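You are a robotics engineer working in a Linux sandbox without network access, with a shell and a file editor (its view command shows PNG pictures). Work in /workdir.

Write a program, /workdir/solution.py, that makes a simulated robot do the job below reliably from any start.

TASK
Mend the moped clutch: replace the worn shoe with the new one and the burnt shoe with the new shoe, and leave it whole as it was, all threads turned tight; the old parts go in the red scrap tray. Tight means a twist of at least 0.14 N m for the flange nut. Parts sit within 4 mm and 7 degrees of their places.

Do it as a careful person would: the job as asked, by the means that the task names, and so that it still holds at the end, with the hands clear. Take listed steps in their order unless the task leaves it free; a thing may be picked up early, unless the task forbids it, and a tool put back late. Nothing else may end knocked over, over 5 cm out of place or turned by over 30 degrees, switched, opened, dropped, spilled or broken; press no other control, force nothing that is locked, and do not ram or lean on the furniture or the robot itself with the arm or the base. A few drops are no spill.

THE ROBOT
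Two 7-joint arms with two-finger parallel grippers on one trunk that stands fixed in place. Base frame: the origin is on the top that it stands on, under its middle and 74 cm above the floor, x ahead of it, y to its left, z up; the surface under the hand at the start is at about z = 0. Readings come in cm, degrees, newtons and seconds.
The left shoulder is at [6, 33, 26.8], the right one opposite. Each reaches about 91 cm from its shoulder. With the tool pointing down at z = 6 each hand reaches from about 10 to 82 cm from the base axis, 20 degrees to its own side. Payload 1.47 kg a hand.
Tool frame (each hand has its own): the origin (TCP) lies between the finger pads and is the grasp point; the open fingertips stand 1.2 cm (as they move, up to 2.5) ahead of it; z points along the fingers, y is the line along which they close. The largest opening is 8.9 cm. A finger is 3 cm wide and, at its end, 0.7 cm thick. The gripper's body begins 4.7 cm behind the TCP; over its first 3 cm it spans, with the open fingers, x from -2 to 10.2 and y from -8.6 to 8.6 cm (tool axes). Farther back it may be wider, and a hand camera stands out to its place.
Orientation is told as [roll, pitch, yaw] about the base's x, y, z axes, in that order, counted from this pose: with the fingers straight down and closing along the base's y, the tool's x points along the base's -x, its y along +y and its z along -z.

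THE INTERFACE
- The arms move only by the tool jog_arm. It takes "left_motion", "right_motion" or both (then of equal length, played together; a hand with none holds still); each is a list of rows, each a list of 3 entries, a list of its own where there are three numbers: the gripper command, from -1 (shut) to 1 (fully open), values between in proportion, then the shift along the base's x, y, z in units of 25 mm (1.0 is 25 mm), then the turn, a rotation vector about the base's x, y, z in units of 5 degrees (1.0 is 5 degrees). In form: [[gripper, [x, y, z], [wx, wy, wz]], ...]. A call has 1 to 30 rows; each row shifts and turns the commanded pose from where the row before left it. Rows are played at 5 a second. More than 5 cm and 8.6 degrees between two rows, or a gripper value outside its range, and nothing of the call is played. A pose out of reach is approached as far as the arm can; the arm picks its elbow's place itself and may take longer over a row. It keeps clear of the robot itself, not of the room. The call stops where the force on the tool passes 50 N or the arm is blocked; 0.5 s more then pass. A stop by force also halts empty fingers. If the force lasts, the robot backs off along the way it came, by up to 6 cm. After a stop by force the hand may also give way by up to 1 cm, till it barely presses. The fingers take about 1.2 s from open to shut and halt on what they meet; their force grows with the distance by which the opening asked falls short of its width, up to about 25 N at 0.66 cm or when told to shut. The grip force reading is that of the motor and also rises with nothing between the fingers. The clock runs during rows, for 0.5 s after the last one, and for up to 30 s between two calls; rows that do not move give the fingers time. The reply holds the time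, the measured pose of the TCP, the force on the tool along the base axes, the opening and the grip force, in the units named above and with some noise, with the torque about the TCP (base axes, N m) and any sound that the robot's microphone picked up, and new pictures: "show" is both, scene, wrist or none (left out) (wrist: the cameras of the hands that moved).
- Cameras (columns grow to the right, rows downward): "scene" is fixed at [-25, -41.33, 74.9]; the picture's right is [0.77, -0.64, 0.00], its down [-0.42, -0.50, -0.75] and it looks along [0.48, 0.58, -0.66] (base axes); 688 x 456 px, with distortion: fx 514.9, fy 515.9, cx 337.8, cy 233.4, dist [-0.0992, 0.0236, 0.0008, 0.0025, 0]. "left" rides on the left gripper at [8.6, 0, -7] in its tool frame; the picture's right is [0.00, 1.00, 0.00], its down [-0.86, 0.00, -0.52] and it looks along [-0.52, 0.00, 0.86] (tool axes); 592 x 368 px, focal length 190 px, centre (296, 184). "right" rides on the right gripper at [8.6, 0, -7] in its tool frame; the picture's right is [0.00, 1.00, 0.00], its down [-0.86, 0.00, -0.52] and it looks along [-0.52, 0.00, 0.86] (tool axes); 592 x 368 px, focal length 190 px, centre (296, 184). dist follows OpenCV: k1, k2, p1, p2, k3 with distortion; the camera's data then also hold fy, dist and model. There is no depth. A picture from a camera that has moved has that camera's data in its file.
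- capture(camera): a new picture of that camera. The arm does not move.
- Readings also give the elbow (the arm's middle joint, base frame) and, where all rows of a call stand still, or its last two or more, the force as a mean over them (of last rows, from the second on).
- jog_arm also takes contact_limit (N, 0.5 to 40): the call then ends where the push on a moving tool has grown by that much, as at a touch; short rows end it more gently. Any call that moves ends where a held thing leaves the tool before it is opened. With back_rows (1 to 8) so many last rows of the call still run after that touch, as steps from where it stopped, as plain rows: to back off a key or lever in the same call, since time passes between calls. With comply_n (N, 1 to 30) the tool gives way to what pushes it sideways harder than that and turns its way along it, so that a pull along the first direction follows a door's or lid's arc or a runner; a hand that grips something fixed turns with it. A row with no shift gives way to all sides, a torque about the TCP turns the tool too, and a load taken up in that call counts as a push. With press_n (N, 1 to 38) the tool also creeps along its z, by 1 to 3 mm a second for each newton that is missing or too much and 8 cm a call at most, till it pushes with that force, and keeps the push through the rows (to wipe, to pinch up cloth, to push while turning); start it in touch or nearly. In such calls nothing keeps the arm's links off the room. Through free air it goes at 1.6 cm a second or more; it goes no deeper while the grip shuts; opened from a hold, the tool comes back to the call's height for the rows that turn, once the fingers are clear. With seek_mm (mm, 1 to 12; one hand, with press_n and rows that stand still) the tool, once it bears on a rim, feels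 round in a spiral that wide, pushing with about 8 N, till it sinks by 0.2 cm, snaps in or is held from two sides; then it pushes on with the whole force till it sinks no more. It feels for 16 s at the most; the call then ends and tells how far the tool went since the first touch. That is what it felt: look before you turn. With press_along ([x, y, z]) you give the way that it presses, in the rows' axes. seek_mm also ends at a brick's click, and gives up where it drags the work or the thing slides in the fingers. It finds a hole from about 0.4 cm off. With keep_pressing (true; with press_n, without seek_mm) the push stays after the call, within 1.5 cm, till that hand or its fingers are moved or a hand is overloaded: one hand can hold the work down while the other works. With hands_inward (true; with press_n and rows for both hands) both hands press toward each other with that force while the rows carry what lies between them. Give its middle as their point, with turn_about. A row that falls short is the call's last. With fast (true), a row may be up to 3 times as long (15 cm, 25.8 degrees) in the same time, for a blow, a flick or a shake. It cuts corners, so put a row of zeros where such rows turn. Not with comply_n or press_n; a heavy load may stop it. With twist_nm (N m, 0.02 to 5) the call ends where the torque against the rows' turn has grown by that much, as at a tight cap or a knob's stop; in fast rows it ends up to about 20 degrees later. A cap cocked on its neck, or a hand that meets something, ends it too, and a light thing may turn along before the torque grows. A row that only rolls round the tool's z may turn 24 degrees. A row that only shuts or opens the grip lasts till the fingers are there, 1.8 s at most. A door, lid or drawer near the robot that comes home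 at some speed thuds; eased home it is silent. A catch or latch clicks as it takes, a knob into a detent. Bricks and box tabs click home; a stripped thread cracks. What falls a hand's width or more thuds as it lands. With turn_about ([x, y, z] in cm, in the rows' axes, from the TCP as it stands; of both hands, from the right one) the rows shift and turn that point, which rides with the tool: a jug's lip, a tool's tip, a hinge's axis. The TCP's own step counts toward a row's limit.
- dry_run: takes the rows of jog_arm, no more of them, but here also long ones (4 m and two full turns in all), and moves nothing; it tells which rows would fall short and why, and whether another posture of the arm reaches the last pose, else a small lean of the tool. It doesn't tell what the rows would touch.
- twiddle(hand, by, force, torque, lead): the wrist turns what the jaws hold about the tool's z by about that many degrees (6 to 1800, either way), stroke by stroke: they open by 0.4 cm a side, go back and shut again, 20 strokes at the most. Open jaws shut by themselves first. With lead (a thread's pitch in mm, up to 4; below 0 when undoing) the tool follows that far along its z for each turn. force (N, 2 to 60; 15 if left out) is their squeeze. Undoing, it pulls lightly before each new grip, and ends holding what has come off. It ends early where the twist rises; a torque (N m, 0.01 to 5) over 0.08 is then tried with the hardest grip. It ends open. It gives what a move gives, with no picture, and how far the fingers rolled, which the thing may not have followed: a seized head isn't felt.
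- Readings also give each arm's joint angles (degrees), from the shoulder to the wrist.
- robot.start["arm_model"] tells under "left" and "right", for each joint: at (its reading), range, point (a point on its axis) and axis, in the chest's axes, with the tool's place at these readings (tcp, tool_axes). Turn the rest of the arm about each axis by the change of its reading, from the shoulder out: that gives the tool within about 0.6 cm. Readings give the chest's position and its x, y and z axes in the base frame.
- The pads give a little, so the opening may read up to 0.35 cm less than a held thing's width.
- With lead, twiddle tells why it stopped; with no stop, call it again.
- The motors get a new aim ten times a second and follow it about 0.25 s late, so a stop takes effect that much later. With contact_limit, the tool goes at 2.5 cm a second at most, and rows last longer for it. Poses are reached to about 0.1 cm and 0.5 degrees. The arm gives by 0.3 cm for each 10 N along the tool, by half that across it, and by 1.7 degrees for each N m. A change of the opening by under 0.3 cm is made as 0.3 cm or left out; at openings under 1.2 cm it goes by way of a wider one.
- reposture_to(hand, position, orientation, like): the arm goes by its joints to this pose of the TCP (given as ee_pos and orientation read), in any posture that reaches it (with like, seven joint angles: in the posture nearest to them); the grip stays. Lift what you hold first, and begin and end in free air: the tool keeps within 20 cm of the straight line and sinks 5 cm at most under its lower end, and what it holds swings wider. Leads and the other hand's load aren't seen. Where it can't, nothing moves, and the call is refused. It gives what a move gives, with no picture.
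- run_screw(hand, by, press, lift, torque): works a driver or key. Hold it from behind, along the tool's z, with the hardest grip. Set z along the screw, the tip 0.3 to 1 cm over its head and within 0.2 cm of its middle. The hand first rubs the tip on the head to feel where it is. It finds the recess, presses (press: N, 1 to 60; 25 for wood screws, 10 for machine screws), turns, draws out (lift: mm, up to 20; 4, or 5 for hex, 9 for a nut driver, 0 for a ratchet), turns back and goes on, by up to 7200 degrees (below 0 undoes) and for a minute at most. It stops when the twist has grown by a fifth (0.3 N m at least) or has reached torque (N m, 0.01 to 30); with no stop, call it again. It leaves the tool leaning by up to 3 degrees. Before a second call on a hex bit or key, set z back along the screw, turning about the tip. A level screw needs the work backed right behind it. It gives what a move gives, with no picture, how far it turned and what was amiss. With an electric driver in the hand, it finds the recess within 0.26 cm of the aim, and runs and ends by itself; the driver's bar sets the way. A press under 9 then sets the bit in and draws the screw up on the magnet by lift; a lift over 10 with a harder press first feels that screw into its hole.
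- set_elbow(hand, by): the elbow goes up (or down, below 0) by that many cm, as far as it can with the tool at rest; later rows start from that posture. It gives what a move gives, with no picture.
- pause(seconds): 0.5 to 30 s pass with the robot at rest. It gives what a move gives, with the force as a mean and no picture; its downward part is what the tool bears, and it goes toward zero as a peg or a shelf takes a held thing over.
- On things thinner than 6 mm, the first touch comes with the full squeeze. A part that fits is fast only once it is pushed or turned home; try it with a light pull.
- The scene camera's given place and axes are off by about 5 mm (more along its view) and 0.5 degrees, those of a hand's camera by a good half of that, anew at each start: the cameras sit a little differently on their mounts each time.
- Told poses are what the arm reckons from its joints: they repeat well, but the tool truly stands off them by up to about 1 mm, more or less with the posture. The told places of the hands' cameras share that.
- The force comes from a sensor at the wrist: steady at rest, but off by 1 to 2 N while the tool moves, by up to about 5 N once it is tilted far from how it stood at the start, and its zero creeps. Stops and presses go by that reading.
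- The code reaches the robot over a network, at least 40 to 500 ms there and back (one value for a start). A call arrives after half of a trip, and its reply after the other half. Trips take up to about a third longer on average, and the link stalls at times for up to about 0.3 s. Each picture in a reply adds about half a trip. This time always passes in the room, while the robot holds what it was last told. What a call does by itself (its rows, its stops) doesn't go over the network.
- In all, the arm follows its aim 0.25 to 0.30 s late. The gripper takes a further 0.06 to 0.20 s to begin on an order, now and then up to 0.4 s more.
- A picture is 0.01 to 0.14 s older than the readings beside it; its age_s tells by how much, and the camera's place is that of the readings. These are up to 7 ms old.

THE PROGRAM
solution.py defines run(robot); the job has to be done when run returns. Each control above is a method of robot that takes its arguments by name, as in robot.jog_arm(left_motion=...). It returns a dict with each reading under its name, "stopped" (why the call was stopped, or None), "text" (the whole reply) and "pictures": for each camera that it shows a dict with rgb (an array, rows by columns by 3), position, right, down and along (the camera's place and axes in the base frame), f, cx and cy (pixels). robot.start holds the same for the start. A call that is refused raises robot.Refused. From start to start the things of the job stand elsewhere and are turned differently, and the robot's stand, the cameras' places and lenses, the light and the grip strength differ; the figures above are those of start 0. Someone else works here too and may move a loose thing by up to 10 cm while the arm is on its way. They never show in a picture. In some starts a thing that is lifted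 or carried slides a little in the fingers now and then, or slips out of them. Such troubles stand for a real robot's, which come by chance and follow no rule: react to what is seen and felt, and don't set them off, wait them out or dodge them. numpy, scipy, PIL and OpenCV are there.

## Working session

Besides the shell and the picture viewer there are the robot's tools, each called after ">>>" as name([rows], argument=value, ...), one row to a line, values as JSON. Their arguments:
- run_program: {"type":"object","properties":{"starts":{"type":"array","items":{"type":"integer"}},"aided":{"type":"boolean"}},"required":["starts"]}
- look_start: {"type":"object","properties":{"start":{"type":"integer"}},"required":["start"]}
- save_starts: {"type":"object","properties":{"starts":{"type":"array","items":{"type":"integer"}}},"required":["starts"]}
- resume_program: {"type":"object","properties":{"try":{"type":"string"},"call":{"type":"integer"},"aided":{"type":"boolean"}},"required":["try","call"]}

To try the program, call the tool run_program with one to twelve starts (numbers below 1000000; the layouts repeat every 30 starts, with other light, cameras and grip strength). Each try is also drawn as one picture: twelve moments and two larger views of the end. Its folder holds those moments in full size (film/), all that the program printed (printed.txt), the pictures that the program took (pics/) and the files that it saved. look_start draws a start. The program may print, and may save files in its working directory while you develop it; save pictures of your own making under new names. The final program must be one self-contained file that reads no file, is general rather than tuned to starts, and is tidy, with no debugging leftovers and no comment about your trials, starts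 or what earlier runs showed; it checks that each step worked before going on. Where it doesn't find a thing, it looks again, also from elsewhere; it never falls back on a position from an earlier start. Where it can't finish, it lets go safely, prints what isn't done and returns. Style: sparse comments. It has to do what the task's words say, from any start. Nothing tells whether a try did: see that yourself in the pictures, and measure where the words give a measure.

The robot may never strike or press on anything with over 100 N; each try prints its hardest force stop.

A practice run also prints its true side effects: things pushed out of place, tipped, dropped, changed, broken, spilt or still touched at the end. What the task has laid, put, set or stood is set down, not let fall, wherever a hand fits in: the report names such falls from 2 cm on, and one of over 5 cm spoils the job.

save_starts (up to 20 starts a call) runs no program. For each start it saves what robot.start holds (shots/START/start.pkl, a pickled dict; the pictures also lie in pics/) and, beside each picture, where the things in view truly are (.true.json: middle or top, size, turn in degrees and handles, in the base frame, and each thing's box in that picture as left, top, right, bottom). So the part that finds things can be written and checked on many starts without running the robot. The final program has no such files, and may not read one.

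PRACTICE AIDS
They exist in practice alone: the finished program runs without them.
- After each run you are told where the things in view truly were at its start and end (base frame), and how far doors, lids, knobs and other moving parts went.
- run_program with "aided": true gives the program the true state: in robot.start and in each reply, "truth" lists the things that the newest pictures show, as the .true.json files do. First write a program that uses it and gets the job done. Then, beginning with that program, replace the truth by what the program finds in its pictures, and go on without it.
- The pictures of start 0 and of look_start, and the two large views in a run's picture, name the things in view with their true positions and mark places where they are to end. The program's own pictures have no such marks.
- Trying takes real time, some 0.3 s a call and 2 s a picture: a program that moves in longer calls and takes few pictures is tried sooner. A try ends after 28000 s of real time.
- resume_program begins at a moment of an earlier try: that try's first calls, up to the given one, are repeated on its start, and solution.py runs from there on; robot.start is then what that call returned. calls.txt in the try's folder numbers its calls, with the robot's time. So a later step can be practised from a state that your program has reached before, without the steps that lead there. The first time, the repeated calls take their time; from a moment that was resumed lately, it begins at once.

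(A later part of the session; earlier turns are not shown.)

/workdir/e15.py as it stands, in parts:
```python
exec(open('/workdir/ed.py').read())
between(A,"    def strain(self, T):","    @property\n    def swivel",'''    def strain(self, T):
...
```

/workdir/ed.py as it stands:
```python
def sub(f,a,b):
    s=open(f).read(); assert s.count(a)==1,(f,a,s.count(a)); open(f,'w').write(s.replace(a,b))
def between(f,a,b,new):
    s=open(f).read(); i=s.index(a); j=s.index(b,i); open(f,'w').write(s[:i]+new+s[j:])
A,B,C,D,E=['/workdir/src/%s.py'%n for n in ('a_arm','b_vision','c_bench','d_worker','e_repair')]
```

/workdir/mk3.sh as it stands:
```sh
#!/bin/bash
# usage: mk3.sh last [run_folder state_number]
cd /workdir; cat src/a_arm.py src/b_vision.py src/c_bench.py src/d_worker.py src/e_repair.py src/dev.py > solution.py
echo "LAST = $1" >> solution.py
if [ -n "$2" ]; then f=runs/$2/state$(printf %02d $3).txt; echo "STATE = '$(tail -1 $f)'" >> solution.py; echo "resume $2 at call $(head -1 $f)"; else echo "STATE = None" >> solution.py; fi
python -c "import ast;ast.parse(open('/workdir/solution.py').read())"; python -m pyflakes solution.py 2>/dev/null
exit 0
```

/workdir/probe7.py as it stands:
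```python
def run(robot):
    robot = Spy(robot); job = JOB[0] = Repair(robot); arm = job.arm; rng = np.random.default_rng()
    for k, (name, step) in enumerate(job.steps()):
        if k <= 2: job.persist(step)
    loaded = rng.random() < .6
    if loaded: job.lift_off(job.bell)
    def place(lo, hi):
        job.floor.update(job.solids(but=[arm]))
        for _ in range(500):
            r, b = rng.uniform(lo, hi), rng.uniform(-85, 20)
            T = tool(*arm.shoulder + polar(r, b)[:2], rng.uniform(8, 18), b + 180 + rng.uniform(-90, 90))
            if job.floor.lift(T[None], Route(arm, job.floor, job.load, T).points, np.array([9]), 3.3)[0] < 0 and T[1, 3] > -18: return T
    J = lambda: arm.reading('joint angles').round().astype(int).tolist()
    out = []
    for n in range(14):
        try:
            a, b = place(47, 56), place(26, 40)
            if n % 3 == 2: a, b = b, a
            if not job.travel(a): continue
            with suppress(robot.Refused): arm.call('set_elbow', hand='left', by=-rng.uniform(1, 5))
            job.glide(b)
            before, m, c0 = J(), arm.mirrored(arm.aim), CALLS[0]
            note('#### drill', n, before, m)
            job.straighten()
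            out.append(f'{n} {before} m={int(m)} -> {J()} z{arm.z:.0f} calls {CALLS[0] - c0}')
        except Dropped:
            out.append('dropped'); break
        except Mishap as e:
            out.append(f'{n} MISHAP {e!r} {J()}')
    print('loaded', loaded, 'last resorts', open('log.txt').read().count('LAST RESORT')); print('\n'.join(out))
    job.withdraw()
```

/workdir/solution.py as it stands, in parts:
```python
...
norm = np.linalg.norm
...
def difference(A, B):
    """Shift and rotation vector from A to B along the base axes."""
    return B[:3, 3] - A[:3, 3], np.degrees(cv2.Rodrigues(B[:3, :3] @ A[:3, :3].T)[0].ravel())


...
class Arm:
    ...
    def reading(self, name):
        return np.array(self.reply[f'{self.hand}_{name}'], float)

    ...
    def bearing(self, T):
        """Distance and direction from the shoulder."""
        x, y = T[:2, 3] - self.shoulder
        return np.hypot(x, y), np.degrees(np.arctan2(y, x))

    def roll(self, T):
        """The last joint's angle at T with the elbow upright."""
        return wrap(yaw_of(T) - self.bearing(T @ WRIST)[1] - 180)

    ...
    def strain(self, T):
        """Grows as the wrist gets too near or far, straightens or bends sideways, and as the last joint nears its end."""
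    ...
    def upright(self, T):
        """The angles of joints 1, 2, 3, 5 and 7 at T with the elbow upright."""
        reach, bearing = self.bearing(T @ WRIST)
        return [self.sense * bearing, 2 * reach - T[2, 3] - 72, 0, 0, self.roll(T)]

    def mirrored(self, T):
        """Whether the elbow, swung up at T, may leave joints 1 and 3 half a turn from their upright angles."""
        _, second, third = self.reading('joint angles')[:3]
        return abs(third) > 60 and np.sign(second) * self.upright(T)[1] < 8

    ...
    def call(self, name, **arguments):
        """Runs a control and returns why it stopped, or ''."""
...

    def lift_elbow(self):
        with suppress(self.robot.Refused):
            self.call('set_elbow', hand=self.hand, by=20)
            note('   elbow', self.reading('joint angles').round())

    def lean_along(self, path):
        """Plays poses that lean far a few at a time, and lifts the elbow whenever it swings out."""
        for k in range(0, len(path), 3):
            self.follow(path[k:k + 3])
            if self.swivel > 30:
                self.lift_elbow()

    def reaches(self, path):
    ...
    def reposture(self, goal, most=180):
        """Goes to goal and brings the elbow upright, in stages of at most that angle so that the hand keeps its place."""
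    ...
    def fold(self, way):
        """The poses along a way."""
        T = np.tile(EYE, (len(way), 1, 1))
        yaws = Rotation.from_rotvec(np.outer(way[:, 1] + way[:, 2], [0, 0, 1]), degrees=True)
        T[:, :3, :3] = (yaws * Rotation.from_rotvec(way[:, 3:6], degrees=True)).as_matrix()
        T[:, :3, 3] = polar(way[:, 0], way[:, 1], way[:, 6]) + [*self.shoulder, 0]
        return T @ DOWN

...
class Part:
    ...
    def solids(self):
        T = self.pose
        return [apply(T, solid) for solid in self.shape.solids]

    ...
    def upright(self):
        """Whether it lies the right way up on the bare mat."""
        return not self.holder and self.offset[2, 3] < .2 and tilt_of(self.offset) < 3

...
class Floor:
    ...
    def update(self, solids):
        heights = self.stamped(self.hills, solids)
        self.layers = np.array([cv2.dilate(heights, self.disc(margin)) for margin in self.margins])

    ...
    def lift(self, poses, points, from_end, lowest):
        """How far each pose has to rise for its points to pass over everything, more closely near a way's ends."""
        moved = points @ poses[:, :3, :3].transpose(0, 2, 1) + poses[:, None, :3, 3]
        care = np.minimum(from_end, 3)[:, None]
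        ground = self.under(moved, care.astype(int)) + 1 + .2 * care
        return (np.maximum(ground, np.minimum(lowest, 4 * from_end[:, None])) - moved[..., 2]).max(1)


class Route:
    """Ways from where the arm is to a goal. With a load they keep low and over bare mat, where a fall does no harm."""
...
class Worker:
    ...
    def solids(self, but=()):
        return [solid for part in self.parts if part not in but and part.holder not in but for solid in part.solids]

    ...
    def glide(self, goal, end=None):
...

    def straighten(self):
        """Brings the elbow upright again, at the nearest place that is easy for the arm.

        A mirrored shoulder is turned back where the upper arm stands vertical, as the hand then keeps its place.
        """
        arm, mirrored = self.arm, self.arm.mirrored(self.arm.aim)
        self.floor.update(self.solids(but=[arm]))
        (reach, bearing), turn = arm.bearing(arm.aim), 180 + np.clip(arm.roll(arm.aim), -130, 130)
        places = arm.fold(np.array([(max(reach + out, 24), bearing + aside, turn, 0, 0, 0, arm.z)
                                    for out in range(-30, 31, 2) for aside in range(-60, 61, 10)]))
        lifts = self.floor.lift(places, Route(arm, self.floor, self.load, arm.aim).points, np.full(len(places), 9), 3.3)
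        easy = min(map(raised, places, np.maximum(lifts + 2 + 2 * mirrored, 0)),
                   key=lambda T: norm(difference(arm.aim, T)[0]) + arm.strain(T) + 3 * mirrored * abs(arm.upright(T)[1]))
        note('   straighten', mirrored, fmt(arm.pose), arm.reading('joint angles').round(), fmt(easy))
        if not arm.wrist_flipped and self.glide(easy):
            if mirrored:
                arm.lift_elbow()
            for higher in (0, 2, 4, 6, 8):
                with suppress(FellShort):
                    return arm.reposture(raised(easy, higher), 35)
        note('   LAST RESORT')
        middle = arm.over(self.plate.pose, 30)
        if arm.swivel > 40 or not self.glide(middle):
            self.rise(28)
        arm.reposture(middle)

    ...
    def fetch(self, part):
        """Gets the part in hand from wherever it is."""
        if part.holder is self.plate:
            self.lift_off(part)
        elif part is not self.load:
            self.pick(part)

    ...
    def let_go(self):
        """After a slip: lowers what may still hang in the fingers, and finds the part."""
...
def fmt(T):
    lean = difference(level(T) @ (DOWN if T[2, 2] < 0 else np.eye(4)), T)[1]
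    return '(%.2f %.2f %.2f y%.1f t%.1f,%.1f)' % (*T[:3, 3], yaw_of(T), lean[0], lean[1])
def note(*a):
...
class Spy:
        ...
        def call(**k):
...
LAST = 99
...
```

>>> run_program(starts=[13,2,7,20], aided=true)

```text
start 13: the program ran to its end; ended at 461 s after 185 calls; force stops 0; side effects: none; picture: runs/075_start13/film.png
truly, at the start (base frame, cm): new shoe middle [34.2, 25.7, 1.4], turned 74.0 degrees; blue shoe spring middle [24.7, 10.7, 5.9], turned 175.0 degrees; clutch bell middle [24.5, 8.0, 6.1], turned -90.0 degrees; flange nut middle [24.5, 8.0, 9.3], turned -90.0 degrees; worn shoe middle [26.4, 7.8, 4.9], turned -90.0 degrees; burnt shoe middle [22.6, 8.2, 4.9], turned 90.0 degrees; red scrap tray top [25.5, -11.5, 0.4], turned -90.0 degrees; clutch leaflet middle [51.1, 4.0, 13.3], turned -92.0 degrees; long head nut middle [31.0, 45.6, 2.1], turned -90.0 degrees; red plug cap middle [36.4, 48.8, 3.4], turned -90.0 degrees; thick washer middle [25.8, 45.6, 2.1], turned -90.0 degrees; long head nut middle [31.0, 50.0, 2.1], turned -90.0 degrees; hollow dowel middle [20.6, 45.6, 1.6], turned -90.0 degrees; thick washer middle [25.8, 50.0, 2.1], turned -90.0 degrees; new spark plug middle [36.4, 56.6, 4.7], turned -90.0 degrees; long head nut middle [31.0, 54.4, 2.1], turned -90.0 degrees
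truly, at the end (base frame, cm): new shoe middle [10.0, 20.9, 1.4], turned -73.0 degrees; new shoe middle [34.2, 25.7, 1.4], turned 74.0 degrees; blue shoe spring middle [24.7, 10.7, 5.9], turned 175.0 degrees; blue shoe spring middle [24.3, 5.3, 5.9], turned 175.0 degrees; clutch bell middle [24.5, 8.0, 6.1], turned -90.0 degrees; flange nut middle [14.0, 10.0, 0.7], turned 31.0 degrees; worn shoe middle [26.4, 7.8, 4.9], turned -90.0 degrees; burnt shoe middle [22.6, 8.2, 4.9], turned 90.0 degrees; red scrap tray top [25.5, -11.5, 0.4], turned -90.0 degrees; clutch leaflet middle [51.1, 4.0, 13.3], turned -92.0 degrees; long head nut middle [31.0, 45.6, 2.1], turned -90.0 degrees; thick washer middle [25.8, 45.6, 2.1], turned -90.0 degrees; red plug cap middle [36.4, 48.8, 3.4], turned -90.0 degrees; long head nut middle [31.0, 50.0, 2.1], turned -90.0 degrees; red scrap tray middle [25.5, -11.5, 1.3], turned -90.0 degrees; wooden peg board middle [28.8, 52.2, 1.2], turned -90.0 degrees
loaded False last resorts 0
0 [-74, 48, 110, 147, -51, 65, -6] m=1 -> [22, -1, 20, 135, 0, 45, -46] z13 calls 4
1 [-26, 51, 100, 148, -60, 62, 15] m=1 -> [53, -1, 21, 140, 1, 41, -30] z11 calls 4
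2 [-40, -23, 114, 122, 26, 52, -98] m=1 -> [68, -1, 10, 136, 0, 45, -80] z13 calls 4
3 [-50, -34, 43, 151, 26, 58, 55] m=0 -> [-6, -25, 1, 153, 0, 52, 76] z16 calls 4
4 [-66, 55, 116, 152, -52, 70, -37] m=1 -> [-8, 0, 54, 134, 0, 46, -78] z14 calls 4
5 [-46, -32, 108, 123, 40, 53, 28] m=1 -> [51, 1, 14, 138, 0, 41, 56] z11 calls 4
6 [-5, -23, 43, 142, 18, 56, 53] m=0 -> [39, -17, 2, 143, 1, 53, 68] z18 calls 4
7 [-23, -24, 40, 155, 22, 46, 50] m=0 -> [15, -19, 0, 156, 0, 43, 66] z12 calls 4
8 [99, 22, -43, 106, 17, 59, 59] m=0 -> [60, 16, 1, 108, 0, 56, 70] z16 calls 4
9 [-118, 59, 122, 161, -51, 70, 29] m=1 -> [-17, -4, 1, 139, 0, 45, -12] z13 calls 4
10 [13, -20, 43, 145, 18, 52, 48] m=0 -> [55, -15, 2, 145, 1, 50, 62] z16 calls 4
11 [121, 19, -44, 124, 20, 44, -81] m=0 -> [77, 14, 1, 125, -1, 42, -66] z9 calls 4
12 [130, 40, -128, 158, 38, 56, -112] m=1 -> [-9, -2, -1, 138, 0, 45, -82] z13 calls 4
13 [-17, -37, 41, 152, 27, 60, 39] m=0 -> [24, -28, 1, 154, 1, 54, 61] z17 calls 4

start 2: the program ran to its end; ended at 438 s after 193 calls; force stops 0; side effects: none; picture: runs/075_start2/film.png
truly, at the start (base frame, cm): new shoe middle [30.5, 12.8, 1.4], turned -3.0 degrees; new shoe middle [32.7, -0.1, 1.4], turned 47.0 degrees; blue shoe spring middle [19.7, 5.7, 5.9], turned 175.0 degrees; clutch bell middle [19.5, 3.0, 6.1], turned -90.0 degrees; flange nut middle [19.5, 3.0, 9.3], turned -90.0 degrees; worn shoe middle [21.4, 2.8, 4.9], turned -90.0 degrees; burnt shoe middle [17.6, 3.2, 4.9], turned 90.0 degrees; red scrap tray top [20.5, -16.5, 0.4], turned -90.0 degrees; clutch leaflet middle [51.1, 3.1, 13.3], turned -93.0 degrees; red plug cap middle [31.4, 43.8, 3.4], turned -90.0 degrees; red scrap tray middle [20.5, -16.5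, 1.3], turned -90.0 degrees; long head nut middle [26.0, 40.6, 2.1], turned -90.0 degrees; long head nut middle [26.0, 45.0, 2.1], turned -90.0 degrees; new spark plug middle [31.4, 51.6, 4.7], turned -90.0 degrees; long head nut middle [26.0, 49.4, 2.1], turned -90.0 degrees; wooden peg board middle [23.8, 47.2, 1.2], turned -90.0 degrees
truly, at the end (base frame, cm): new shoe middle [30.5, 12.8, 1.4], turned -3.0 degrees; new shoe middle [32.7, -0.1, 1.4], turned 47.0 degrees; blue shoe spring middle [19.7, 5.7, 5.9], turned 175.0 degrees; blue shoe spring middle [19.3, 0.3, 5.9], turned 175.0 degrees; clutch bell middle [19.5, 3.0, 6.1], turned -90.0 degrees; flange nut middle [27.9, 24.0, 0.7], turned -90.0 degrees; worn shoe middle [21.4, 2.8, 4.9], turned -90.0 degrees; burnt shoe middle [17.6, 3.2, 4.9], turned 90.0 degrees; red scrap tray top [20.5, -16.5, 0.4], turned -90.0 degrees; clutch leaflet middle [51.1, 3.1, 13.3], turned -93.0 degrees; long head nut middle [26.0, 40.6, 2.1], turned -90.0 degrees; red plug cap middle [31.4, 43.8, 3.4], turned -90.0 degrees; red scrap tray middle [20.5, -16.5, 1.3], turned -90.0 degrees; hollow dowel middle [15.6, 40.6, 1.6], turned -90.0 degrees; wooden peg board middle [23.8, 47.2, 1.2], turned -90.0 degrees; new spark plug middle [31.4, 51.6, 4.7], turned -90.0 degrees
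loaded False last resorts 0
0 [-100, 37, 132, 152, -31, 58, 103] m=1 -> [40, -1, 11, 131, 0, 51, 78] z16 calls 4
1 [-9, -38, 11, 164, 9, 55, -6] m=0 -> [2, -38, 0, 164, 0, 54, 1] z15 calls 3
2 [1, 31, 61, 106, -30, 62, -6] m=0 -> [51, 17, 2, 107, -1, 56, -27] z16 calls 5
3 [-83, 50, 132, 159, -39, 65, 24] m=1 -> [26, -1, 22, 132, 0, 49, -8] z15 calls 4
4 [-57, 58, 121, 150, -48, 76, 40] m=1 -> [40, 0, 16, 128, 0, 53, -1] z17 calls 4
5 [-76, -29, 133, 110, 27, 52, -17] m=1 -> [-60, -1, 112, 138, 1, 42, 1] z11 calls 4
6 [16, -44, 51, 158, 39, 59, -34] m=0 -> [65, -30, 2, 159, 1, 51, -4] z15 calls 4
7 [-16, -34, 33, 159, 23, 52, 43] m=0 -> [15, -29, 1, 160, 1, 49, 60] z14 calls 4
8 [9, 31, 70, 112, -33, 61, 4] m=0 -> [68, 12, 2, 114, 0, 54, -19] z16 calls 5
9 [151, 30, -122, 152, 34, 50, -46] m=1 -> [56, -1, -7, 138, 0, 44, -19] z12 calls 4
10 [67, -39, -72, 139, -43, 63, 6] m=0 -> [-11, -11, 0, 142, 0, 49, -28] z15 calls 5
11 [90, 24, -40, 115, 20, 48, -51] m=0 -> [51, 17, 2, 115, -1, 47, -36] z11 calls 4
12 [2, -44, 41, 158, 31, 61, -94] m=0 -> [44, -34, 0, 160, 0, 54, -69] z15 calls 4
13 [-14, -6, 47, 147, 8, 38, -80] m=0 -> [28, -5, 4, 146, 1, 39, -74] z10 calls 4

start 7: the program ran to its end; ended at 453 s after 207 calls; force stops 1, the hardest at 67 N; side effects: none; picture: runs/075_start7/film.png
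truly, at the start (base frame, cm): new shoe middle [0.4, 20.4, 1.4], turned -164.0 degrees; new shoe middle [22.1, 28.4, 1.4], turned 166.0 degrees; clutch bell middle [14.5, 8.0, 6.1], turned -90.0 degrees; flange nut middle [14.5, 8.0, 9.3], turned -90.0 degrees; worn shoe middle [16.4, 7.8, 4.9], turned -90.0 degrees; burnt shoe middle [12.6, 8.2, 4.9], turned 90.0 degrees; red scrap tray top [15.5, -11.5, 0.4], turned -90.0 degrees; clutch leaflet middle [47.3, 1.8, 13.3], turned -91.0 degrees; red plug cap middle [26.4, 48.8, 3.4], turned -90.0 degrees; new spark plug middle [26.4, 56.6, 4.7], turned -90.0 degrees; engine leaflet middle [46.4, 74.0, 13.3], turned -90.0 degrees; long head nut middle [21.0, 50.0, 2.1], turned -90.0 degrees; long head nut middle [21.0, 54.4, 2.1], turned -90.0 degrees; long head nut middle [21.0, 45.6, 2.1], turned -90.0 degrees; long head nut middle [21.0, 58.8, 2.1], turned -90.0 degrees; wooden peg board middle [18.8, 52.2, 1.2], turned -90.0 degrees
truly, at the end (base frame, cm): new shoe middle [0.4, 20.4, 1.4], turned -164.0 degrees; new shoe middle [22.1, 28.4, 1.4], turned 166.0 degrees; blue shoe spring middle [14.7, 10.7, 5.9], turned 175.0 degrees; blue shoe spring middle [14.3, 5.3, 5.9], turned 175.0 degrees; clutch bell middle [45.7, 40.8, 2.5], turned 146.0 degrees; flange nut middle [26.0, 8.0, 0.7], turned -90.0 degrees; worn shoe middle [16.4, 7.8, 4.9], turned -90.0 degrees; burnt shoe middle [12.6, 8.2, 4.9], turned 90.0 degrees; red scrap tray top [15.5, -11.5, 0.4], turned -90.0 degrees; red plug cap middle [26.4, 48.8, 3.4], turned -90.0 degrees; long head nut middle [21.0, 45.6, 2.1], turned -90.0 degrees; new spark plug middle [26.4, 56.6, 4.7], turned -90.0 degrees; wooden peg board middle [18.8, 52.2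, 1.2], turned -90.0 degrees; hollow dowel middle [10.6, 45.6, 1.6], turned -90.0 degrees; clutch leaflet middle [47.3, 1.8, 13.3], turned -91.0 degrees; engine leaflet middle [46.4, 74.0, 13.3], turned -90.0 degrees
loaded True last resorts 6
0 [-92, 45, 126, 158, -41, 60, 58] m=1 -> [23, -1, 42, 133, 1, 48, 25] z14 calls 4
1 MISHAP FellShort('the left arm could not change its posture (it found no way there; nothing moved)') [-138, 20, 131, 121, -16, 73, 64]
2 [-62, -26, 115, 110, 27, 61, 3] m=1 -> [48, -2, 13, 129, 0, 52, 22] z17 calls 4
3 MISHAP FellShort('the left arm could not change its posture (it found no way there; nothing moved)') [-54, 22, 124, 120, -19, 74, -52]
4 MISHAP FellShort('the left arm could not change its posture (it found no way there; nothing moved)') [-135, 28, 128, 124, -22, 76, -16]
5 [-55, -41, 109, 110, 45, 63, -32] m=1 -> [53, -1, 12, 134, 0, 48, -3] z14 calls 4
6 [-23, -38, 35, 165, 27, 50, -81] m=0 -> [9, -32, 0, 166, 0, 46, -60] z11 calls 4
dropped

start 20: the program ran to its end; ended at 602 s after 237 calls; force stops 0; side effects: none; picture: runs/075_start20/film.png
truly, at the start (base frame, cm): new shoe middle [30.3, 5.7, 1.4], turned -39.0 degrees; new shoe middle [3.8, 21.6, 1.4], turned 169.0 degrees; blue shoe spring middle [19.7, 5.7, 5.9], turned 175.0 degrees; blue shoe spring middle [19.3, 0.3, 5.9], turned 175.0 degrees; clutch bell middle [19.5, 3.0, 6.1], turned -90.0 degrees; flange nut middle [19.5, 3.0, 9.3], turned -90.0 degrees; worn shoe middle [21.4, 2.8, 4.9], turned -90.0 degrees; burnt shoe middle [17.6, 3.2, 4.9], turned 90.0 degrees; red scrap tray top [20.5, -16.5, 0.4], turned -90.0 degrees; clutch leaflet middle [50.1, -6.6, 13.3], turned -93.0 degrees; red scrap tray middle [20.5, -16.5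, 1.3], turned -90.0 degrees; red plug cap middle [31.4, 43.8, 3.4], turned -90.0 degrees; long head nut middle [26.0, 40.6, 2.1], turned -90.0 degrees
truly, at the end (base frame, cm): new shoe middle [30.3, 5.7, 1.4], turned -39.0 degrees; new shoe middle [3.8, 21.6, 1.4], turned 169.0 degrees; blue shoe spring middle [19.7, 5.7, 5.9], turned 175.0 degrees; blue shoe spring middle [19.3, 0.3, 5.9], turned 175.0 degrees; clutch bell middle [20.9, -12.9, 4.2], turned -96.0 degrees; flange nut middle [24.1, 18.0, 0.7], turned -89.0 degrees; worn shoe middle [21.4, 2.8, 4.9], turned -90.0 degrees; burnt shoe middle [17.6, 3.2, 4.9], turned 90.0 degrees; red scrap tray top [20.5, -16.5, 0.4], turned -90.0 degrees; red plug cap middle [31.4, 43.8, 3.4], turned -90.0 degrees; long head nut middle [26.0, 40.6, 2.1], turned -90.0 degrees; thick washer middle [20.8, 40.6, 2.1], turned -90.0 degrees; long head nut middle [26.0, 45.0, 2.1], turned -90.0 degrees; thick washer middle [20.8, 45.0, 2.1], turned -90.0 degrees; hollow dowel middle [15.6, 40.6, 1.6], turned -90.0 degrees; new spark plug middle [31.4, 51.6, 4.7], turned -90.0 degrees
loaded True last resorts 4
0 [-70, 32, 128, 144, -29, 60, 89] m=1 -> [-50, 1, 103, 126, -1, 54, 66] z18 calls 4
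1 [-26, -51, 44, 157, 35, 69, -96] m=0 -> [24, -37, -2, 159, -1, 58, -64] z17 calls 4
2 [85, 21, -29, 108, 12, 53, -97] m=0 -> [57, 19, 2, 108, -1, 53, -88] z14 calls 4
3 MISHAP FellShort('the left arm could not change its posture (it found no way there; nothing moved)') [155, 23, -116, 116, 21, 75, -85]
4 [3, -31, 28, 153, 17, 57, -43] m=0 -> [32, -28, 0, 153, 0, 54, -29] z17 calls 4
5 [102, 11, -24, 121, 6, 49, -19] m=0 -> [77, 10, 2, 121, 0, 49, -14] z13 calls 3
6 [-10, -17, 29, 142, 10, 52, 21] m=0 -> [17, -15, 2, 143, 1, 52, 28] z17 calls 4
7 [-26, -22, 31, 153, 15, 46, -81] m=0 -> [5, -19, -1, 154, 0, 45, -70] z13 calls 4
8 [75, 9, 0, 124, 0, 48, -59] m=0 -> [75, 9, 0, 124, 0, 48, -59] z13 calls 3
9 MISHAP FellShort('the left arm could not change its posture (it found no way there; nothing moved)') [155, 21, -116, 116, 20, 74, -18]
10 MISHAP FellShort('the left arm could not change its posture (it found no way there; nothing moved)') [-56, 20, 118, 117, -18, 74, 71]
11 [86, 11, -12, 120, 3, 49, -19] m=0 -> [77, 11, -2, 120, 0, 49, -17] z13 calls 3
12 [66, -44, -50, 160, -39, 58, 96] m=0 -> [17, -30, 1, 163, 1, 47, 65] z12 calls 5
dropped
```

```bash
cd /workdir && for s in 7 20; do echo == $s; sed -n '/#### drill/,$p' runs/075_start$s/log.txt | cut -c1-230 | grep -v "  path " | head -90; done
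```

```text
== 7
[73 270] #### drill 0 [-92, 45, 126, 158, -41, 60, 58] True
[73 270]    straighten True (29.89 16.39 13.14 y171.1 t-0.1,0.0) [-92.  45. 126. 158. -41.  60.  58.] (24.32 -6.04 14.14 y141.0 t0.0,0.0)
[75 274]    at (24.23 -6.03 14.18 y141.0 t-0.1,0.1) [-27.  11.  94. 133. -14.  49.  37.]
[76 275]    elbow [-28.  11.  94. 133. -14.  49.  37.]
[77 278]    reposture [ 65.   0.   0. 133.   0.  49.  26.] [ 23.  -1.  42. 133.   1.  48.  25.] None
[79 280]    at (22.09 -12.70 15.59 y177.5 t0.0,0.0) [ 31.  10.  41. 120.  -8.  53.  74.]
[82 287]    at (33.36 30.21 16.58 y-135.1 t0.1,-0.0) [-111.   64.  125.  155.  -48.   80.   93.]
[82 287] #### drill 1 [-111, 64, 125, 155, -48, 80, 93] True
[82 287]    straighten True (33.36 30.21 16.58 y-135.1 t0.1,-0.0) [-111.   64.  125.  155.  -48.   80.   93.] (46.26 43.20 16.58 y-114.9 t0.0,0.0)
[84 290]    at (46.24 43.19 16.57 y-114.9 t-0.2,-0.0) [-103.   52.  103.  130.  -53.   75.   91.]
[85 292]    elbow [-135.   11.  122.  134.  -12.   53.   60.]
[90 292]    LAST RESORT
[92 294]    straighten True (46.25 43.15 27.99 y-114.9 t0.4,0.1) [-138.   20.  131.  121.  -16.   73.   64.] (50.13 44.13 27.99 y-114.7 t0.0,0.0)
[94 296]    at (50.14 44.14 28.01 y-114.4 t-0.1,-0.0) [-133.    8.  122.  113.   -8.   72.   58.]
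[95 297]    elbow [-133.    9.  122.  113.   -8.   72.   58.]
[100 297]    LAST RESORT
[102 300]    FORCE reposture_to stopped (left hand): the force on the tool passed its limit at 67 N (the readings are from after the stop); th [50.99, 43.45, 27.22] [3.9, -2.0, -116.9] [-130.3, 9.1, 118.9, 114.7, -4.4, 67.9, 53.5]
[102 300]    reposture [ 71. -49.   0. 113.   0.  72.   0.] [-130.    9.  119.  115.   -4.   68.   54.] stopped (left hand): the force on the tool passed its limit at 67 N (the readings are from after the stop); the commanded pose
[105 308]    at (26.79 -0.39 16.37 y114.4 t-0.1,-0.0) [-80.  13. 140. 139. -11.  52.   1.]
[108 312]    at (31.12 -12.40 16.82 y141.5 t0.1,0.2) [-62. -26. 115. 110.  27.  61.   3.]
[108 312] #### drill 2 [-62, -26, 115, 110, 27, 61, 3] True
[108 312]    straighten True (31.12 -12.40 16.82 y141.5 t0.1,0.2) [-62. -26. 115. 110.  27.  61.   3.] (27.25 -5.39 16.82 y141.6 t0.0,0.0)
[110 314]    at (27.21 -5.37 16.81 y141.6 t-0.1,0.1) [-19.  -9.  78. 129.  11.  53.  14.]
[111 316]    elbow [-19.  -9.  78. 129.  11.  53.  14.]
[112 318]    reposture [ 61.  -1.   0. 129.   0.  53.  23.] [ 48.  -2.  13. 129.   0.  52.  22.] None
[114 320]    at (30.11 -11.84 14.28 y94.4 t0.0,0.0) [ 46.  14.  17. 116.  -5.  52. -20.]
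[117 325]    at (29.62 3.28 14.10 y60.4 t0.2,-0.2) [-52.  35. 107. 140. -40.  58. -37.]
[117 325] #### drill 3 [-52, 35, 107, 140, -40, 58, -37] True
[117 325]    straighten True (29.62 3.28 14.10 y60.4 t0.2,-0.2) [-52.  35. 107. 140. -40.  58. -37.] (26.01 -3.91 14.14 y50.5 t0.0,0.0)
[119 327]    at (26.04 -3.89 14.07 y50.9 t0.1,-0.1) [-30.  30.  96. 133. -36.  56. -40.]
[120 328]    elbow [-45.   9. 107. 135. -11.  48. -60.]
[125 328]    LAST RESORT
[127 331]    straighten True (26.02 -3.85 28.02 y50.6 t0.0,0.0) [-54.  22. 124. 120. -19.  74. -52.] (29.84 -10.88 28.02 y50.6 t0.0,0.0)
[129 333]    at (29.80 -11.03 27.99 y50.6 t0.0,0.0) [-52. -12. 107. 103.  12.  74. -77.]
[130 335]    elbow [-81.  -6. 141. 103.   4.  72. -71.]
[135 337]    reposture [-57.  -6. 118. 103.   3.  72. -70.] [-57. -11. 112.  90.  10.  86. -75.] None
[136 338]    reposture [-34. -10.  89.  90.   8.  86. -74.] [-49. -23.  94.  88.  23.  90. -85.] None
[138 338]    LAST RESORT
[140 341]    reposture [-19. -30.  70.  89.  17.  90. -63.] [-13. -77.  41. 136.  43. 111. -55.] None
[141 343]    reposture [ 15. -67.  27. 136.  29. 111. -37.] [  6. -63.  38. 138.  34.  97. -41.] None
[142 344]    reposture [ 39. -56.  19. 138.  17.  97. -20.] [ 30. -50.  27. 140.  20.  87. -24.] None
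[143 346]    reposture [ 71. -49.   0. 140.   0.  87.   0.] [ 69. -43.   1. 141.   1.  82.  -1.] None
[145 351]    at (22.95 -17.18 13.08 y35.4 t-0.1,-0.1) [ 64.  18.   8. 111.  -3.  51. -71.]
[148 360]    at (38.15 42.73 12.42 y161.1 t-0.3,0.1) [-130.   40.  113.  150.  -44.   58.   -2.]
[148 360] #### drill 4 [-130, 40, 113, 150, -44, 58, -2] True
[148 360]    straighten True (38.15 42.73 12.42 y161.1 t-0.3,0.1) [-130.   40.  113.  150.  -44.   58.   -2.] (43.91 44.49 13.34 y161.1 t0.0,0.0)
[150 362]    at (43.93 44.44 13.32 y161.0 t0.3,0.1) [-114.   33.  101.  138.  -40.   57.   -5.]
[151 363]    elbow [-127.   16.  112.  140.  -20.   48.  -20.]
[156 363]    LAST RESORT
[158 366]    straighten True (43.94 44.41 28.04 y161.0 t-0.3,-0.1) [-135.   28.  128.  124.  -22.   76.  -16.] (34.31 76.15 31.20 y-159.2 t0.0,0.0)
[160 372]    at (34.23 76.20 31.16 y-159.1 t0.1,0.0) [-123.   30.   86.   93.  -30.   85.  -15.]
[161 374]    elbow [-114.   15.   65.   94.  -14.   80.  -26.]
[162 376]    reposture [-57.   0.   0.  94.   0.  80. -36.] [-56.   7.  -0.  94.  -0.  78. -36.] None
[165 383]    at (40.02 42.10 12.51 y133.0 t0.0,0.0) [-31. -14.  16. 150.   6.  44. -66.]
[168 391]    at (28.43 -14.50 12.31 y113.1 t-0.1,0.1) [-55. -41. 109. 110.  45.  63. -32.]
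[168 391] #### drill 5 [-55, -41, 109, 110, 45, 63, -32] True
[168 391]    straighten True (28.43 -14.50 12.31 y113.1 t-0.1,0.1) [-55. -41. 109. 110.  45.  63. -32.] (24.18 -5.49 14.13 y112.9 t0.0,0.0)
[170 394]    at (24.12 -5.44 14.16 y113.0 t0.1,0.1) [-26. -34.  85. 132.  41.  59. -33.]
[171 395]    elbow [-16. -10.  80. 134.  12.  49. -12.]
[172 397]    reposture [ 65.  -1.   0. 134.   0.  49.  -2.] [ 53.  -1.  12. 134.   0.  48.  -3.] None
[174 400]    at (25.87 -17.27 16.15 y44.2 t0.1,-0.1) [ 50.  18.  21. 106.  -8.  57. -62.]
[177 407]    at (32.26 29.15 11.48 y111.2 t-0.1,-0.1) [-23. -38.  35. 165.  27.  50. -81.]
[177 407] #### drill 6 [-23, -38, 35, 165, 27, 50, -81] False
[177 407]    straighten False (32.26 29.15 11.48 y111.2 t-0.1,-0.1) [-23. -38.  35. 165.  27.  50. -81.] (32.27 29.15 11.48 y111.2 t0.0,0.0)
[179 408]    at (32.25 29.14 11.51 y111.1 t-0.0,-0.2) [-23. -38.  35. 165.  27.  50. -81.]
[180 410]    reposture [ -7. -34.  18. 165.  14.  50. -71.] [-11. -34.  22. 166.  16.  47. -73.] None
[181 411]    reposture [  8. -30.   0. 166.   0.  47. -60.] [  9. -32.  -0. 166.  -0.  46. -60.] None
[183 416]    at (27.70 -11.69 11.45 y-163.8 t-0.1,-0.1) [ 23.  18.  43. 120. -16.  48.  92.]
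[186 424]    at (40.61 38.58 14.61 y-96.5 t-0.3,-0.1) [-115.   48.  111.  144.  -48.   67.  112.]
[186 424] #### drill 7 [-115, 48, 111, 144, -48, 67, 112] True
[186 424]    straighten True (40.61 38.58 14.61 y-96.5 t-0.3,-0.1) [-115.   48.  111.  144.  -48.   67.  112.] (46.56 39.52 14.63 y-96.6 t0.0,0.0)
[188 426]    at (46.56 39.56 14.63 y-96.6 t-0.3,0.0) [-101.   43.  100.  133.  -47.   65.  110.]
[189 428]    elbow [-148.    6.  140.  136.   -5.   48.   78.]
[194 428]    LAST RESORT
[196 431]    straighten True (46.64 39.52 28.26 y-96.6 t-0.3,-0.1) [-144.   17.  140.  121.  -11.   72.   84.] (50.56 48.44 28.26 y-86.8 t0.0,0.0)
[198 434]    at (50.58 48.45 28.24 y-86.7 t-0.1,-0.3) [-145.    2.  127.  110.   -2.   72.   76.]
[199 435]    elbow [-145.    3.  127.  110.   -2.   72.   76.]
[200 438]    reposture [-19.  -6.   0. 110.   0.  72.  74.] [-30.  -1.  10. 110.   0.  72.  74.] None
[202 442]    at (34.06 34.00 9.51 y-96.7 t0.3,-0.4) [-16. -26.  16. 165.  10.  40.  74.]
[204 448] set down bell -0.76 (34.00 34.00 -0.76 y143.3 t0.1,-0.1) (34.00 34.00 5.25 y-96.6 t0.2,-0.3)
== 20
[71 295] #### drill 0 [-70, 32, 128, 144, -29, 60, 89] True
[71 295]    straighten True (26.69 4.63 17.70 y-168.3 t-0.0,0.1) [-70.  32. 128. 144. -29.  60.  89.] (32.65 -3.47 17.70 y-168.3 t0.0,0.0)
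[73 298]    at (32.70 -3.46 17.75 y-168.1 t-0.1,-0.1) [-45.   1.  99. 126.  -1.  54.  66.]
[74 300]    elbow [-45.   1.  99. 126.  -1.  54.  66.]
[75 303]    reposture [ 54.   1.   0. 126.   0.  54.  66.] [-50.   1. 103. 126.  -1.  54.  66.] None
[75 303]    straighten True (32.66 -3.43 17.73 y-168.1 t-0.1,-0.0) [-50.   1. 103. 126.  -1.  54.  66.] (32.65 -3.45 17.73 y-168.2 t0.0,0.0)
[77 305]    at (32.68 -3.41 17.74 y-168.1 t-0.1,-0.0) [-50.   1. 103. 126.  -1.  54.  66.]
[78 306]    elbow [-50.   1. 103. 126.  -1.  54.  66.]
[79 309]    reposture [ 54.   1.   0. 126.   0.  54.  66.] [-50.   1. 103. 126.  -1.  54.  66.] None
[81 315]    at (25.19 -11.00 13.36 y38.1 t0.0,0.0) [-73. -12. 138. 123.  10.  49. -83.]
[84 323]    at (31.09 22.63 17.04 y92.2 t0.1,0.3) [-26. -51.  44. 157.  35.  69. -96.]
[84 323] #### drill 1 [-26, -51, 44, 157, 35, 69, -96] False
[84 323]    straighten False (31.09 22.63 17.04 y92.2 t0.1,0.3) [-26. -51.  44. 157.  35.  69. -96.] (31.09 22.64 17.04 y92.1 t0.0,0.0)
[86 325]    at (31.08 22.63 17.00 y92.1 t-0.1,-0.2) [-25. -51.  44. 157.  36.  69. -96.]
[87 326]    reposture [ -1. -43.  22. 157.  18.  69. -81.] [ -5. -41.  26. 159.  20.  61. -82.] None
[88 328]    reposture [ 22. -35.   0. 159.   0.  61. -65.] [ 24. -37.  -2. 159.  -1.  58. -64.] None
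[90 333]    at (40.61 44.30 16.63 y133.2 t-0.1,-0.2) [  1. -17. -19. 144.  -7.  52. -60.]
[93 342]    at (34.08 -13.06 13.51 y33.3 t-0.0,-0.1) [ 85.  21. -29. 108.  12.  53. -97.]
[93 342] #### drill 2 [85, 21, -29, 108, 12, 53, -97] False
[93 342]    straighten False (34.08 -13.06 13.51 y33.3 t-0.0,-0.1) [ 85.  21. -29. 108.  12.  53. -97.] (34.11 -13.05 13.51 y33.3 t0.0,0.0)
[95 344]    at (34.09 -13.02 13.51 y33.4 t-0.1,-0.2) [ 85.  21. -29. 109.  12.  53. -97.]
[96 346]    reposture [ 72.  22. -15. 109.   6.  53. -92.] [ 70.  20. -13. 108.   5.  53. -92.] None
[97 347]    reposture [ 59.  22.   0. 108.   0.  53. -88.] [ 57.  19.   2. 108.  -1.  53. -88.] None
[99 352]    at (20.82 -11.94 17.79 y142.2 t0.2,-0.0) [ 74.   4.  -2. 121.   0.  55.  34.]
[102 360]    at (30.04 19.45 15.76 y83.8 t0.1,0.2) [ 162.   48. -134.  158.   36.   66.  -97.]
[102 360] #### drill 3 [162, 48, -134, 158, 36, 66, -97] True
[102 360]    straighten True (30.04 19.45 15.76 y83.8 t0.1,0.2) [ 162.   48. -134.  158.   36.   66.  -97.] (34.43 -0.04 15.76 y63.7 t0.0,0.0)
[104 364]    at (34.39 -0.01 15.79 y63.7 t-0.2,-0.1) [139.  27. -95. 129.  32.  58. -92.]
[105 366]    elbow [146.  10. -99. 131.  13.  52. -77.]
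[110 366]    LAST RESORT
[112 371]    straighten True (34.42 0.03 28.03 y63.7 t-0.1,-0.0) [ 155.   23. -116.  116.   21.   75.  -85.] (39.64 -6.03 31.06 y63.7 t0.0,0.0)
[114 376]    at (39.61 -6.18 31.03 y63.5 t0.3,0.2) [112.  21. -76.  94.  21.  82. -82.]
[115 378]    elbow [ 87.  10. -41.  94.   6.  79. -72.]
[116 379]    reposture [ 68.   5. -21.  94.   3.  79. -69.] [ 72.   8. -24.  94.   3.  79. -70.] None
[117 381]    reposture [ 49.  -0.   0.  94.   0.  79. -67.] [ 50.   7.  -1.  94.   0.  78. -67.] None
[119 386]    at (31.43 -15.11 11.76 y107.9 t0.0,0.0) [ 62.  21.   1. 108.  -0.  50. -10.]
[122 392]    at (32.08 16.39 16.97 y118.6 t0.2,0.0) [  3. -31.  28. 153.  17.  57. -43.]
[122 392] #### drill 4 [3, -31, 28, 153, 17, 57, -43] False
[122 392]    straighten False (32.08 16.39 16.97 y118.6 t0.2,0.0) [  3. -31.  28. 153.  17.  57. -43.] (32.13 16.37 16.97 y118.6 t0.0,0.0)
[124 394]    at (32.15 16.31 17.02 y118.6 t0.2,0.0) [  3. -31.  28. 152.  17.  57. -43.]
[125 396]    reposture [ 18. -29.  14. 152.   8.  57. -36.] [ 18. -29.  14. 153.   8.  55. -36.] None
[126 397]    reposture [ 32. -27.   0. 153.   0.  55. -29.] [ 32. -28.   0. 153.   0.  54. -29.] None
[128 401]    at (29.62 12.57 11.69 y59.1 t0.1,-0.1) [ 47. -21.  -6. 158.  -4.  43. -77.]
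[131 409]    at (15.63 -14.95 13.31 y86.8 t0.0,0.1) [102.  11. -24. 121.   6.  49. -19.]
[131 409] #### drill 5 [102, 11, -24, 121, 6, 49, -19] False
[131 409]    straighten False (15.63 -14.95 13.31 y86.8 t0.0,0.1) [102.  11. -24. 121.   6.  49. -19.] (15.62 -14.98 13.31 y87.0 t0.0,0.0)
[133 411]    at (15.67 -14.94 13.29 y86.8 t0.0,0.1) [102.  11. -24. 121.   6.  49. -19.]
[134 413]    reposture [ 79.  13.   0. 121.   0.  49. -14.] [ 77.  10.   2. 121.  -0.  49. -14.] None
[136 415]    at (17.65 -15.40 12.43 y67.6 t0.1,-0.0) [ 73.  13.   3. 119.  -1.  48. -35.]
[139 424]    at (40.96 20.59 16.84 y-170.5 t-0.1,-0.2) [-10. -17.  29. 142.  10.  52.  21.]
[139 424] #### drill 6 [-10, -17, 29, 142, 10, 52, 21] False
[139 424]    straighten False (40.96 20.59 16.84 y-170.5 t-0.1,-0.2) [-10. -17.  29. 142.  10.  52.  21.] (40.93 20.60 16.84 y-170.6 t0.0,0.0)
[141 426]    at (40.94 20.59 16.80 y-170.6 t-0.1,-0.1) [-10. -17.  29. 142.  10.  52.  21.]
[142 428]    reposture [  5. -16.  15. 142.   5.  52.  25.] [  4. -15.  15. 143.   5.  52.  25.] None
[143 429]    reposture [ 20. -15.   0. 143.   0.  52.  29.] [ 17. -15.   2. 143.   1.  52.  28.] None
[145 434]    at (28.43 -8.49 13.93 y117.5 t0.2,-0.1) [ 42.   7.  20. 124.  -4.  49.   2.]
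[148 442]    at (38.78 30.51 12.79 y105.8 t0.0,-0.1) [-26. -22.  31. 153.  15.  46. -81.]
[148 442] #### drill 7 [-26, -22, 31, 153, 15, 46, -81] False
[148 442]    straighten False (38.78 30.51 12.79 y105.8 t0.0,-0.1) [-26. -22.  31. 153.  15.  46. -81.] (38.81 30.53 12.79 y105.8 t0.0,0.0)
[150 444]    at (38.80 30.60 12.73 y105.9 t0.0,0.0) [-26. -21.  31. 153.  15.  46. -81.]
[151 446]    reposture [-11. -20.  15. 153.   8.  46. -76.] [-10. -19.  15. 154.   7.  45. -75.] None
[152 448]    reposture [  4. -19.   0. 154.   0.  45. -70.] [  5. -19.  -1. 154.  -0.  45. -70.] None
[154 451]    at (40.32 40.75 15.89 y113.1 t0.0,0.0) [ -3. -18.  -9. 147.  -4.  51. -77.]
[157 460]    at (17.94 -13.23 12.83 y45.6 t0.1,-0.1) [ 75.   9.   0. 124.  -0.  48. -59.]
[157 460] #### drill 8 [75, 9, 0, 124, 0, 48, -59] False
[157 460]    straighten False (17.94 -13.23 12.83 y45.6 t0.1,-0.1) [ 75.   9.   0. 124.  -0.  48. -59.] (17.92 -13.20 12.83 y45.7 t0.0,0.0)
[159 462]    at (17.98 -13.22 12.83 y45.6 t0.1,-0.1) [ 75.   9.   0. 124.  -0.  48. -59.]
[160 463]    reposture [ 76.  11.   0. 124.   0.  48. -59.] [ 75.   9.   0. 124.  -0.  48. -59.] None
[162 467]    at (17.20 -13.25 14.99 y120.8 t-0.2,0.1) [ 80.   6.  -4. 123.   1.  51.  17.]
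[165 476]    at (37.35 28.41 15.63 y170.0 t-0.1,-0.3) [ 143.   34. -136.  152.   28.   57.  -24.]
[165 476] #### drill 9 [143, 34, -136, 152, 28, 57, -24] True
[165 476]    straighten True (37.35 28.41 15.63 y170.0 t-0.1,-0.3) [ 143.   34. -136.  152.   28.   57.  -24.] (35.04 0.38 16.05 y129.9 t0.0,0.0)
[167 481]    at (35.08 0.38 16.02 y130.0 t0.1,-0.1) [142.  13. -96. 130.  16.  53. -14.]
[168 482]    elbow [ 149.    7. -102.  130.    8.   52.   -8.]
[173 482]    LAST RESORT
[175 487]    straighten True (35.05 0.37 28.03 y130.0 t0.1,-0.1) [ 155.   21. -116.  116.   20.   74.  -18.] (32.09 -9.28 28.03 y120.1 t0.0,0.0)
[177 491]    at (32.08 -9.27 27.98 y120.0 t0.0,0.1) [130.  15. -80. 104.  16.  74. -14.]
[178 492]    elbow [124.  10. -71. 104.  10.  73.  -9.]
[179 495]    reposture [ 58.  -1.   0. 104.   0.  73.  -2.] [ 58.   4.   0. 104.   0.  72.  -2.] None
[181 500]    at (12.56 -14.03 13.37 y157.7 t0.1,-0.2) [ 72.   8.  10. 124.  -2.  48.  61.]
[184 507]    at (31.34 8.20 17.07 y-168.8 t-0.0,0.2) [-77.  32. 125. 144. -30.  60.  80.]
[184 507] #### drill 10 [-77, 32, 125, 144, -30, 60, 80] True
[184 507]    straighten True (31.34 8.20 17.07 y-168.8 t-0.0,0.2) [-77.  32. 125. 144. -30.  60.  80.] (31.31 -2.38 17.07 y-178.7 t0.0,0.0)
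[186 510]    at (31.31 -2.42 17.11 y-178.5 t-0.1,-0.0) [-48.  11. 104. 130. -13.  54.  66.]
[187 512]    elbow [-48.  11. 104. 130. -13.  54.  66.]
[192 512]    LAST RESORT
[194 516]    straighten True (31.31 -2.43 27.99 y-178.5 t0.0,0.0) [-56.  20. 118. 117. -18.  74.  71.] (34.80 -7.31 27.99 y-178.5 t0.0,0.0)
[196 520]    at (34.84 -7.24 27.98 y-178.5 t-0.1,-0.0) [-54. -12. 103. 104.  12.  73.  46.]
[197 522]    elbow [-72.  -6. 125. 104.   5.  72.  52.]
[202 526]    reposture [-47.  -6. 100. 104.   4.  72.  53.] [-56. -14. 100.  90.  14.  87.  45.] None
```

```bash
cd /workdir && python - <<'E'
exec(open('/workdir/ed.py').read())
sub(A,"self.upright(T)[1] < 8","self.upright(T)[1] < 12")
between(A,'''    def lift_elbow(self):''','''    def lean_along''','''    def shift_elbow(self, by):
        with suppress(self.robot.Refused):
            self.call('set_elbow', hand=self.hand, by=by)
            note('   elbow', by, self.reading('joint angles').round(), self.reading('elbow'))

''')
sub(A,"                self.lift_elbow()\n","                self.shift_elbow(20)\n")
between(D,'''    def straighten(self):''','''        note('   LAST RESORT')''','''    def straighten(self):
        """Brings the elbow upright again, at the nearest place that is easy for the arm."""
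        arm = self.arm
        self.floor.update(self.solids(but=[arm]))
        if arm.mirrored(arm.aim):  # the shoulder unwinds on the way there only if the elbow hangs out
            arm.shift_elbow(min(47 - arm.reading('elbow')[2], -1))
        (reach, bearing), turn = arm.bearing(arm.aim), 180 + np.clip(arm.roll(arm.aim), -130, 130)
        places = arm.fold(np.array([(max(reach + out, 24), bearing + aside, turn, 0, 0, 0, arm.z)
                                    for out in range(-30, 31, 3) for aside in range(-60, 61, 10)]))
        lifts = self.floor.lift(places, Route(arm, self.floor, self.load, arm.aim).points, np.full(len(places), 9), 3.3)
        easy = min(map(raised, places, np.maximum(lifts + 2, 0)),
                   key=lambda T: norm(difference(arm.aim, T)[0]) + arm.strain(T) + 99 * arm.mirrored(T))
        note('   straighten', arm.mirrored(arm.aim), fmt(arm.pose), arm.reading('joint angles').round(), fmt(easy))
        with suppress(FellShort):
            if not arm.wrist_flipped and self.glide(easy) and not arm.mirrored(easy):
                return arm.reposture(easy, 35)
''')
s=open('probe7.py').read()
s=s.replace("loaded = rng.random() < .6","loaded = True").replace("            job.glide(b)\n","            job.glide(b)\n            if rng.random() < .6: arm.shift_elbow(20); arm.shift_elbow(20)\n").replace("rng.uniform(1, 5)","rng.uniform(2, 7)").replace("place(26, 40)","place(28, 42)")
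s=s.replace("out.append('dropped'); break","out.append('dropped'); job.let_go(); job.fetch(job.bell)")
open('probe7.py','w').write(s)
E
./mk3.sh 99; cat probe7.py >> solution.py
```

```text
(no output)
```

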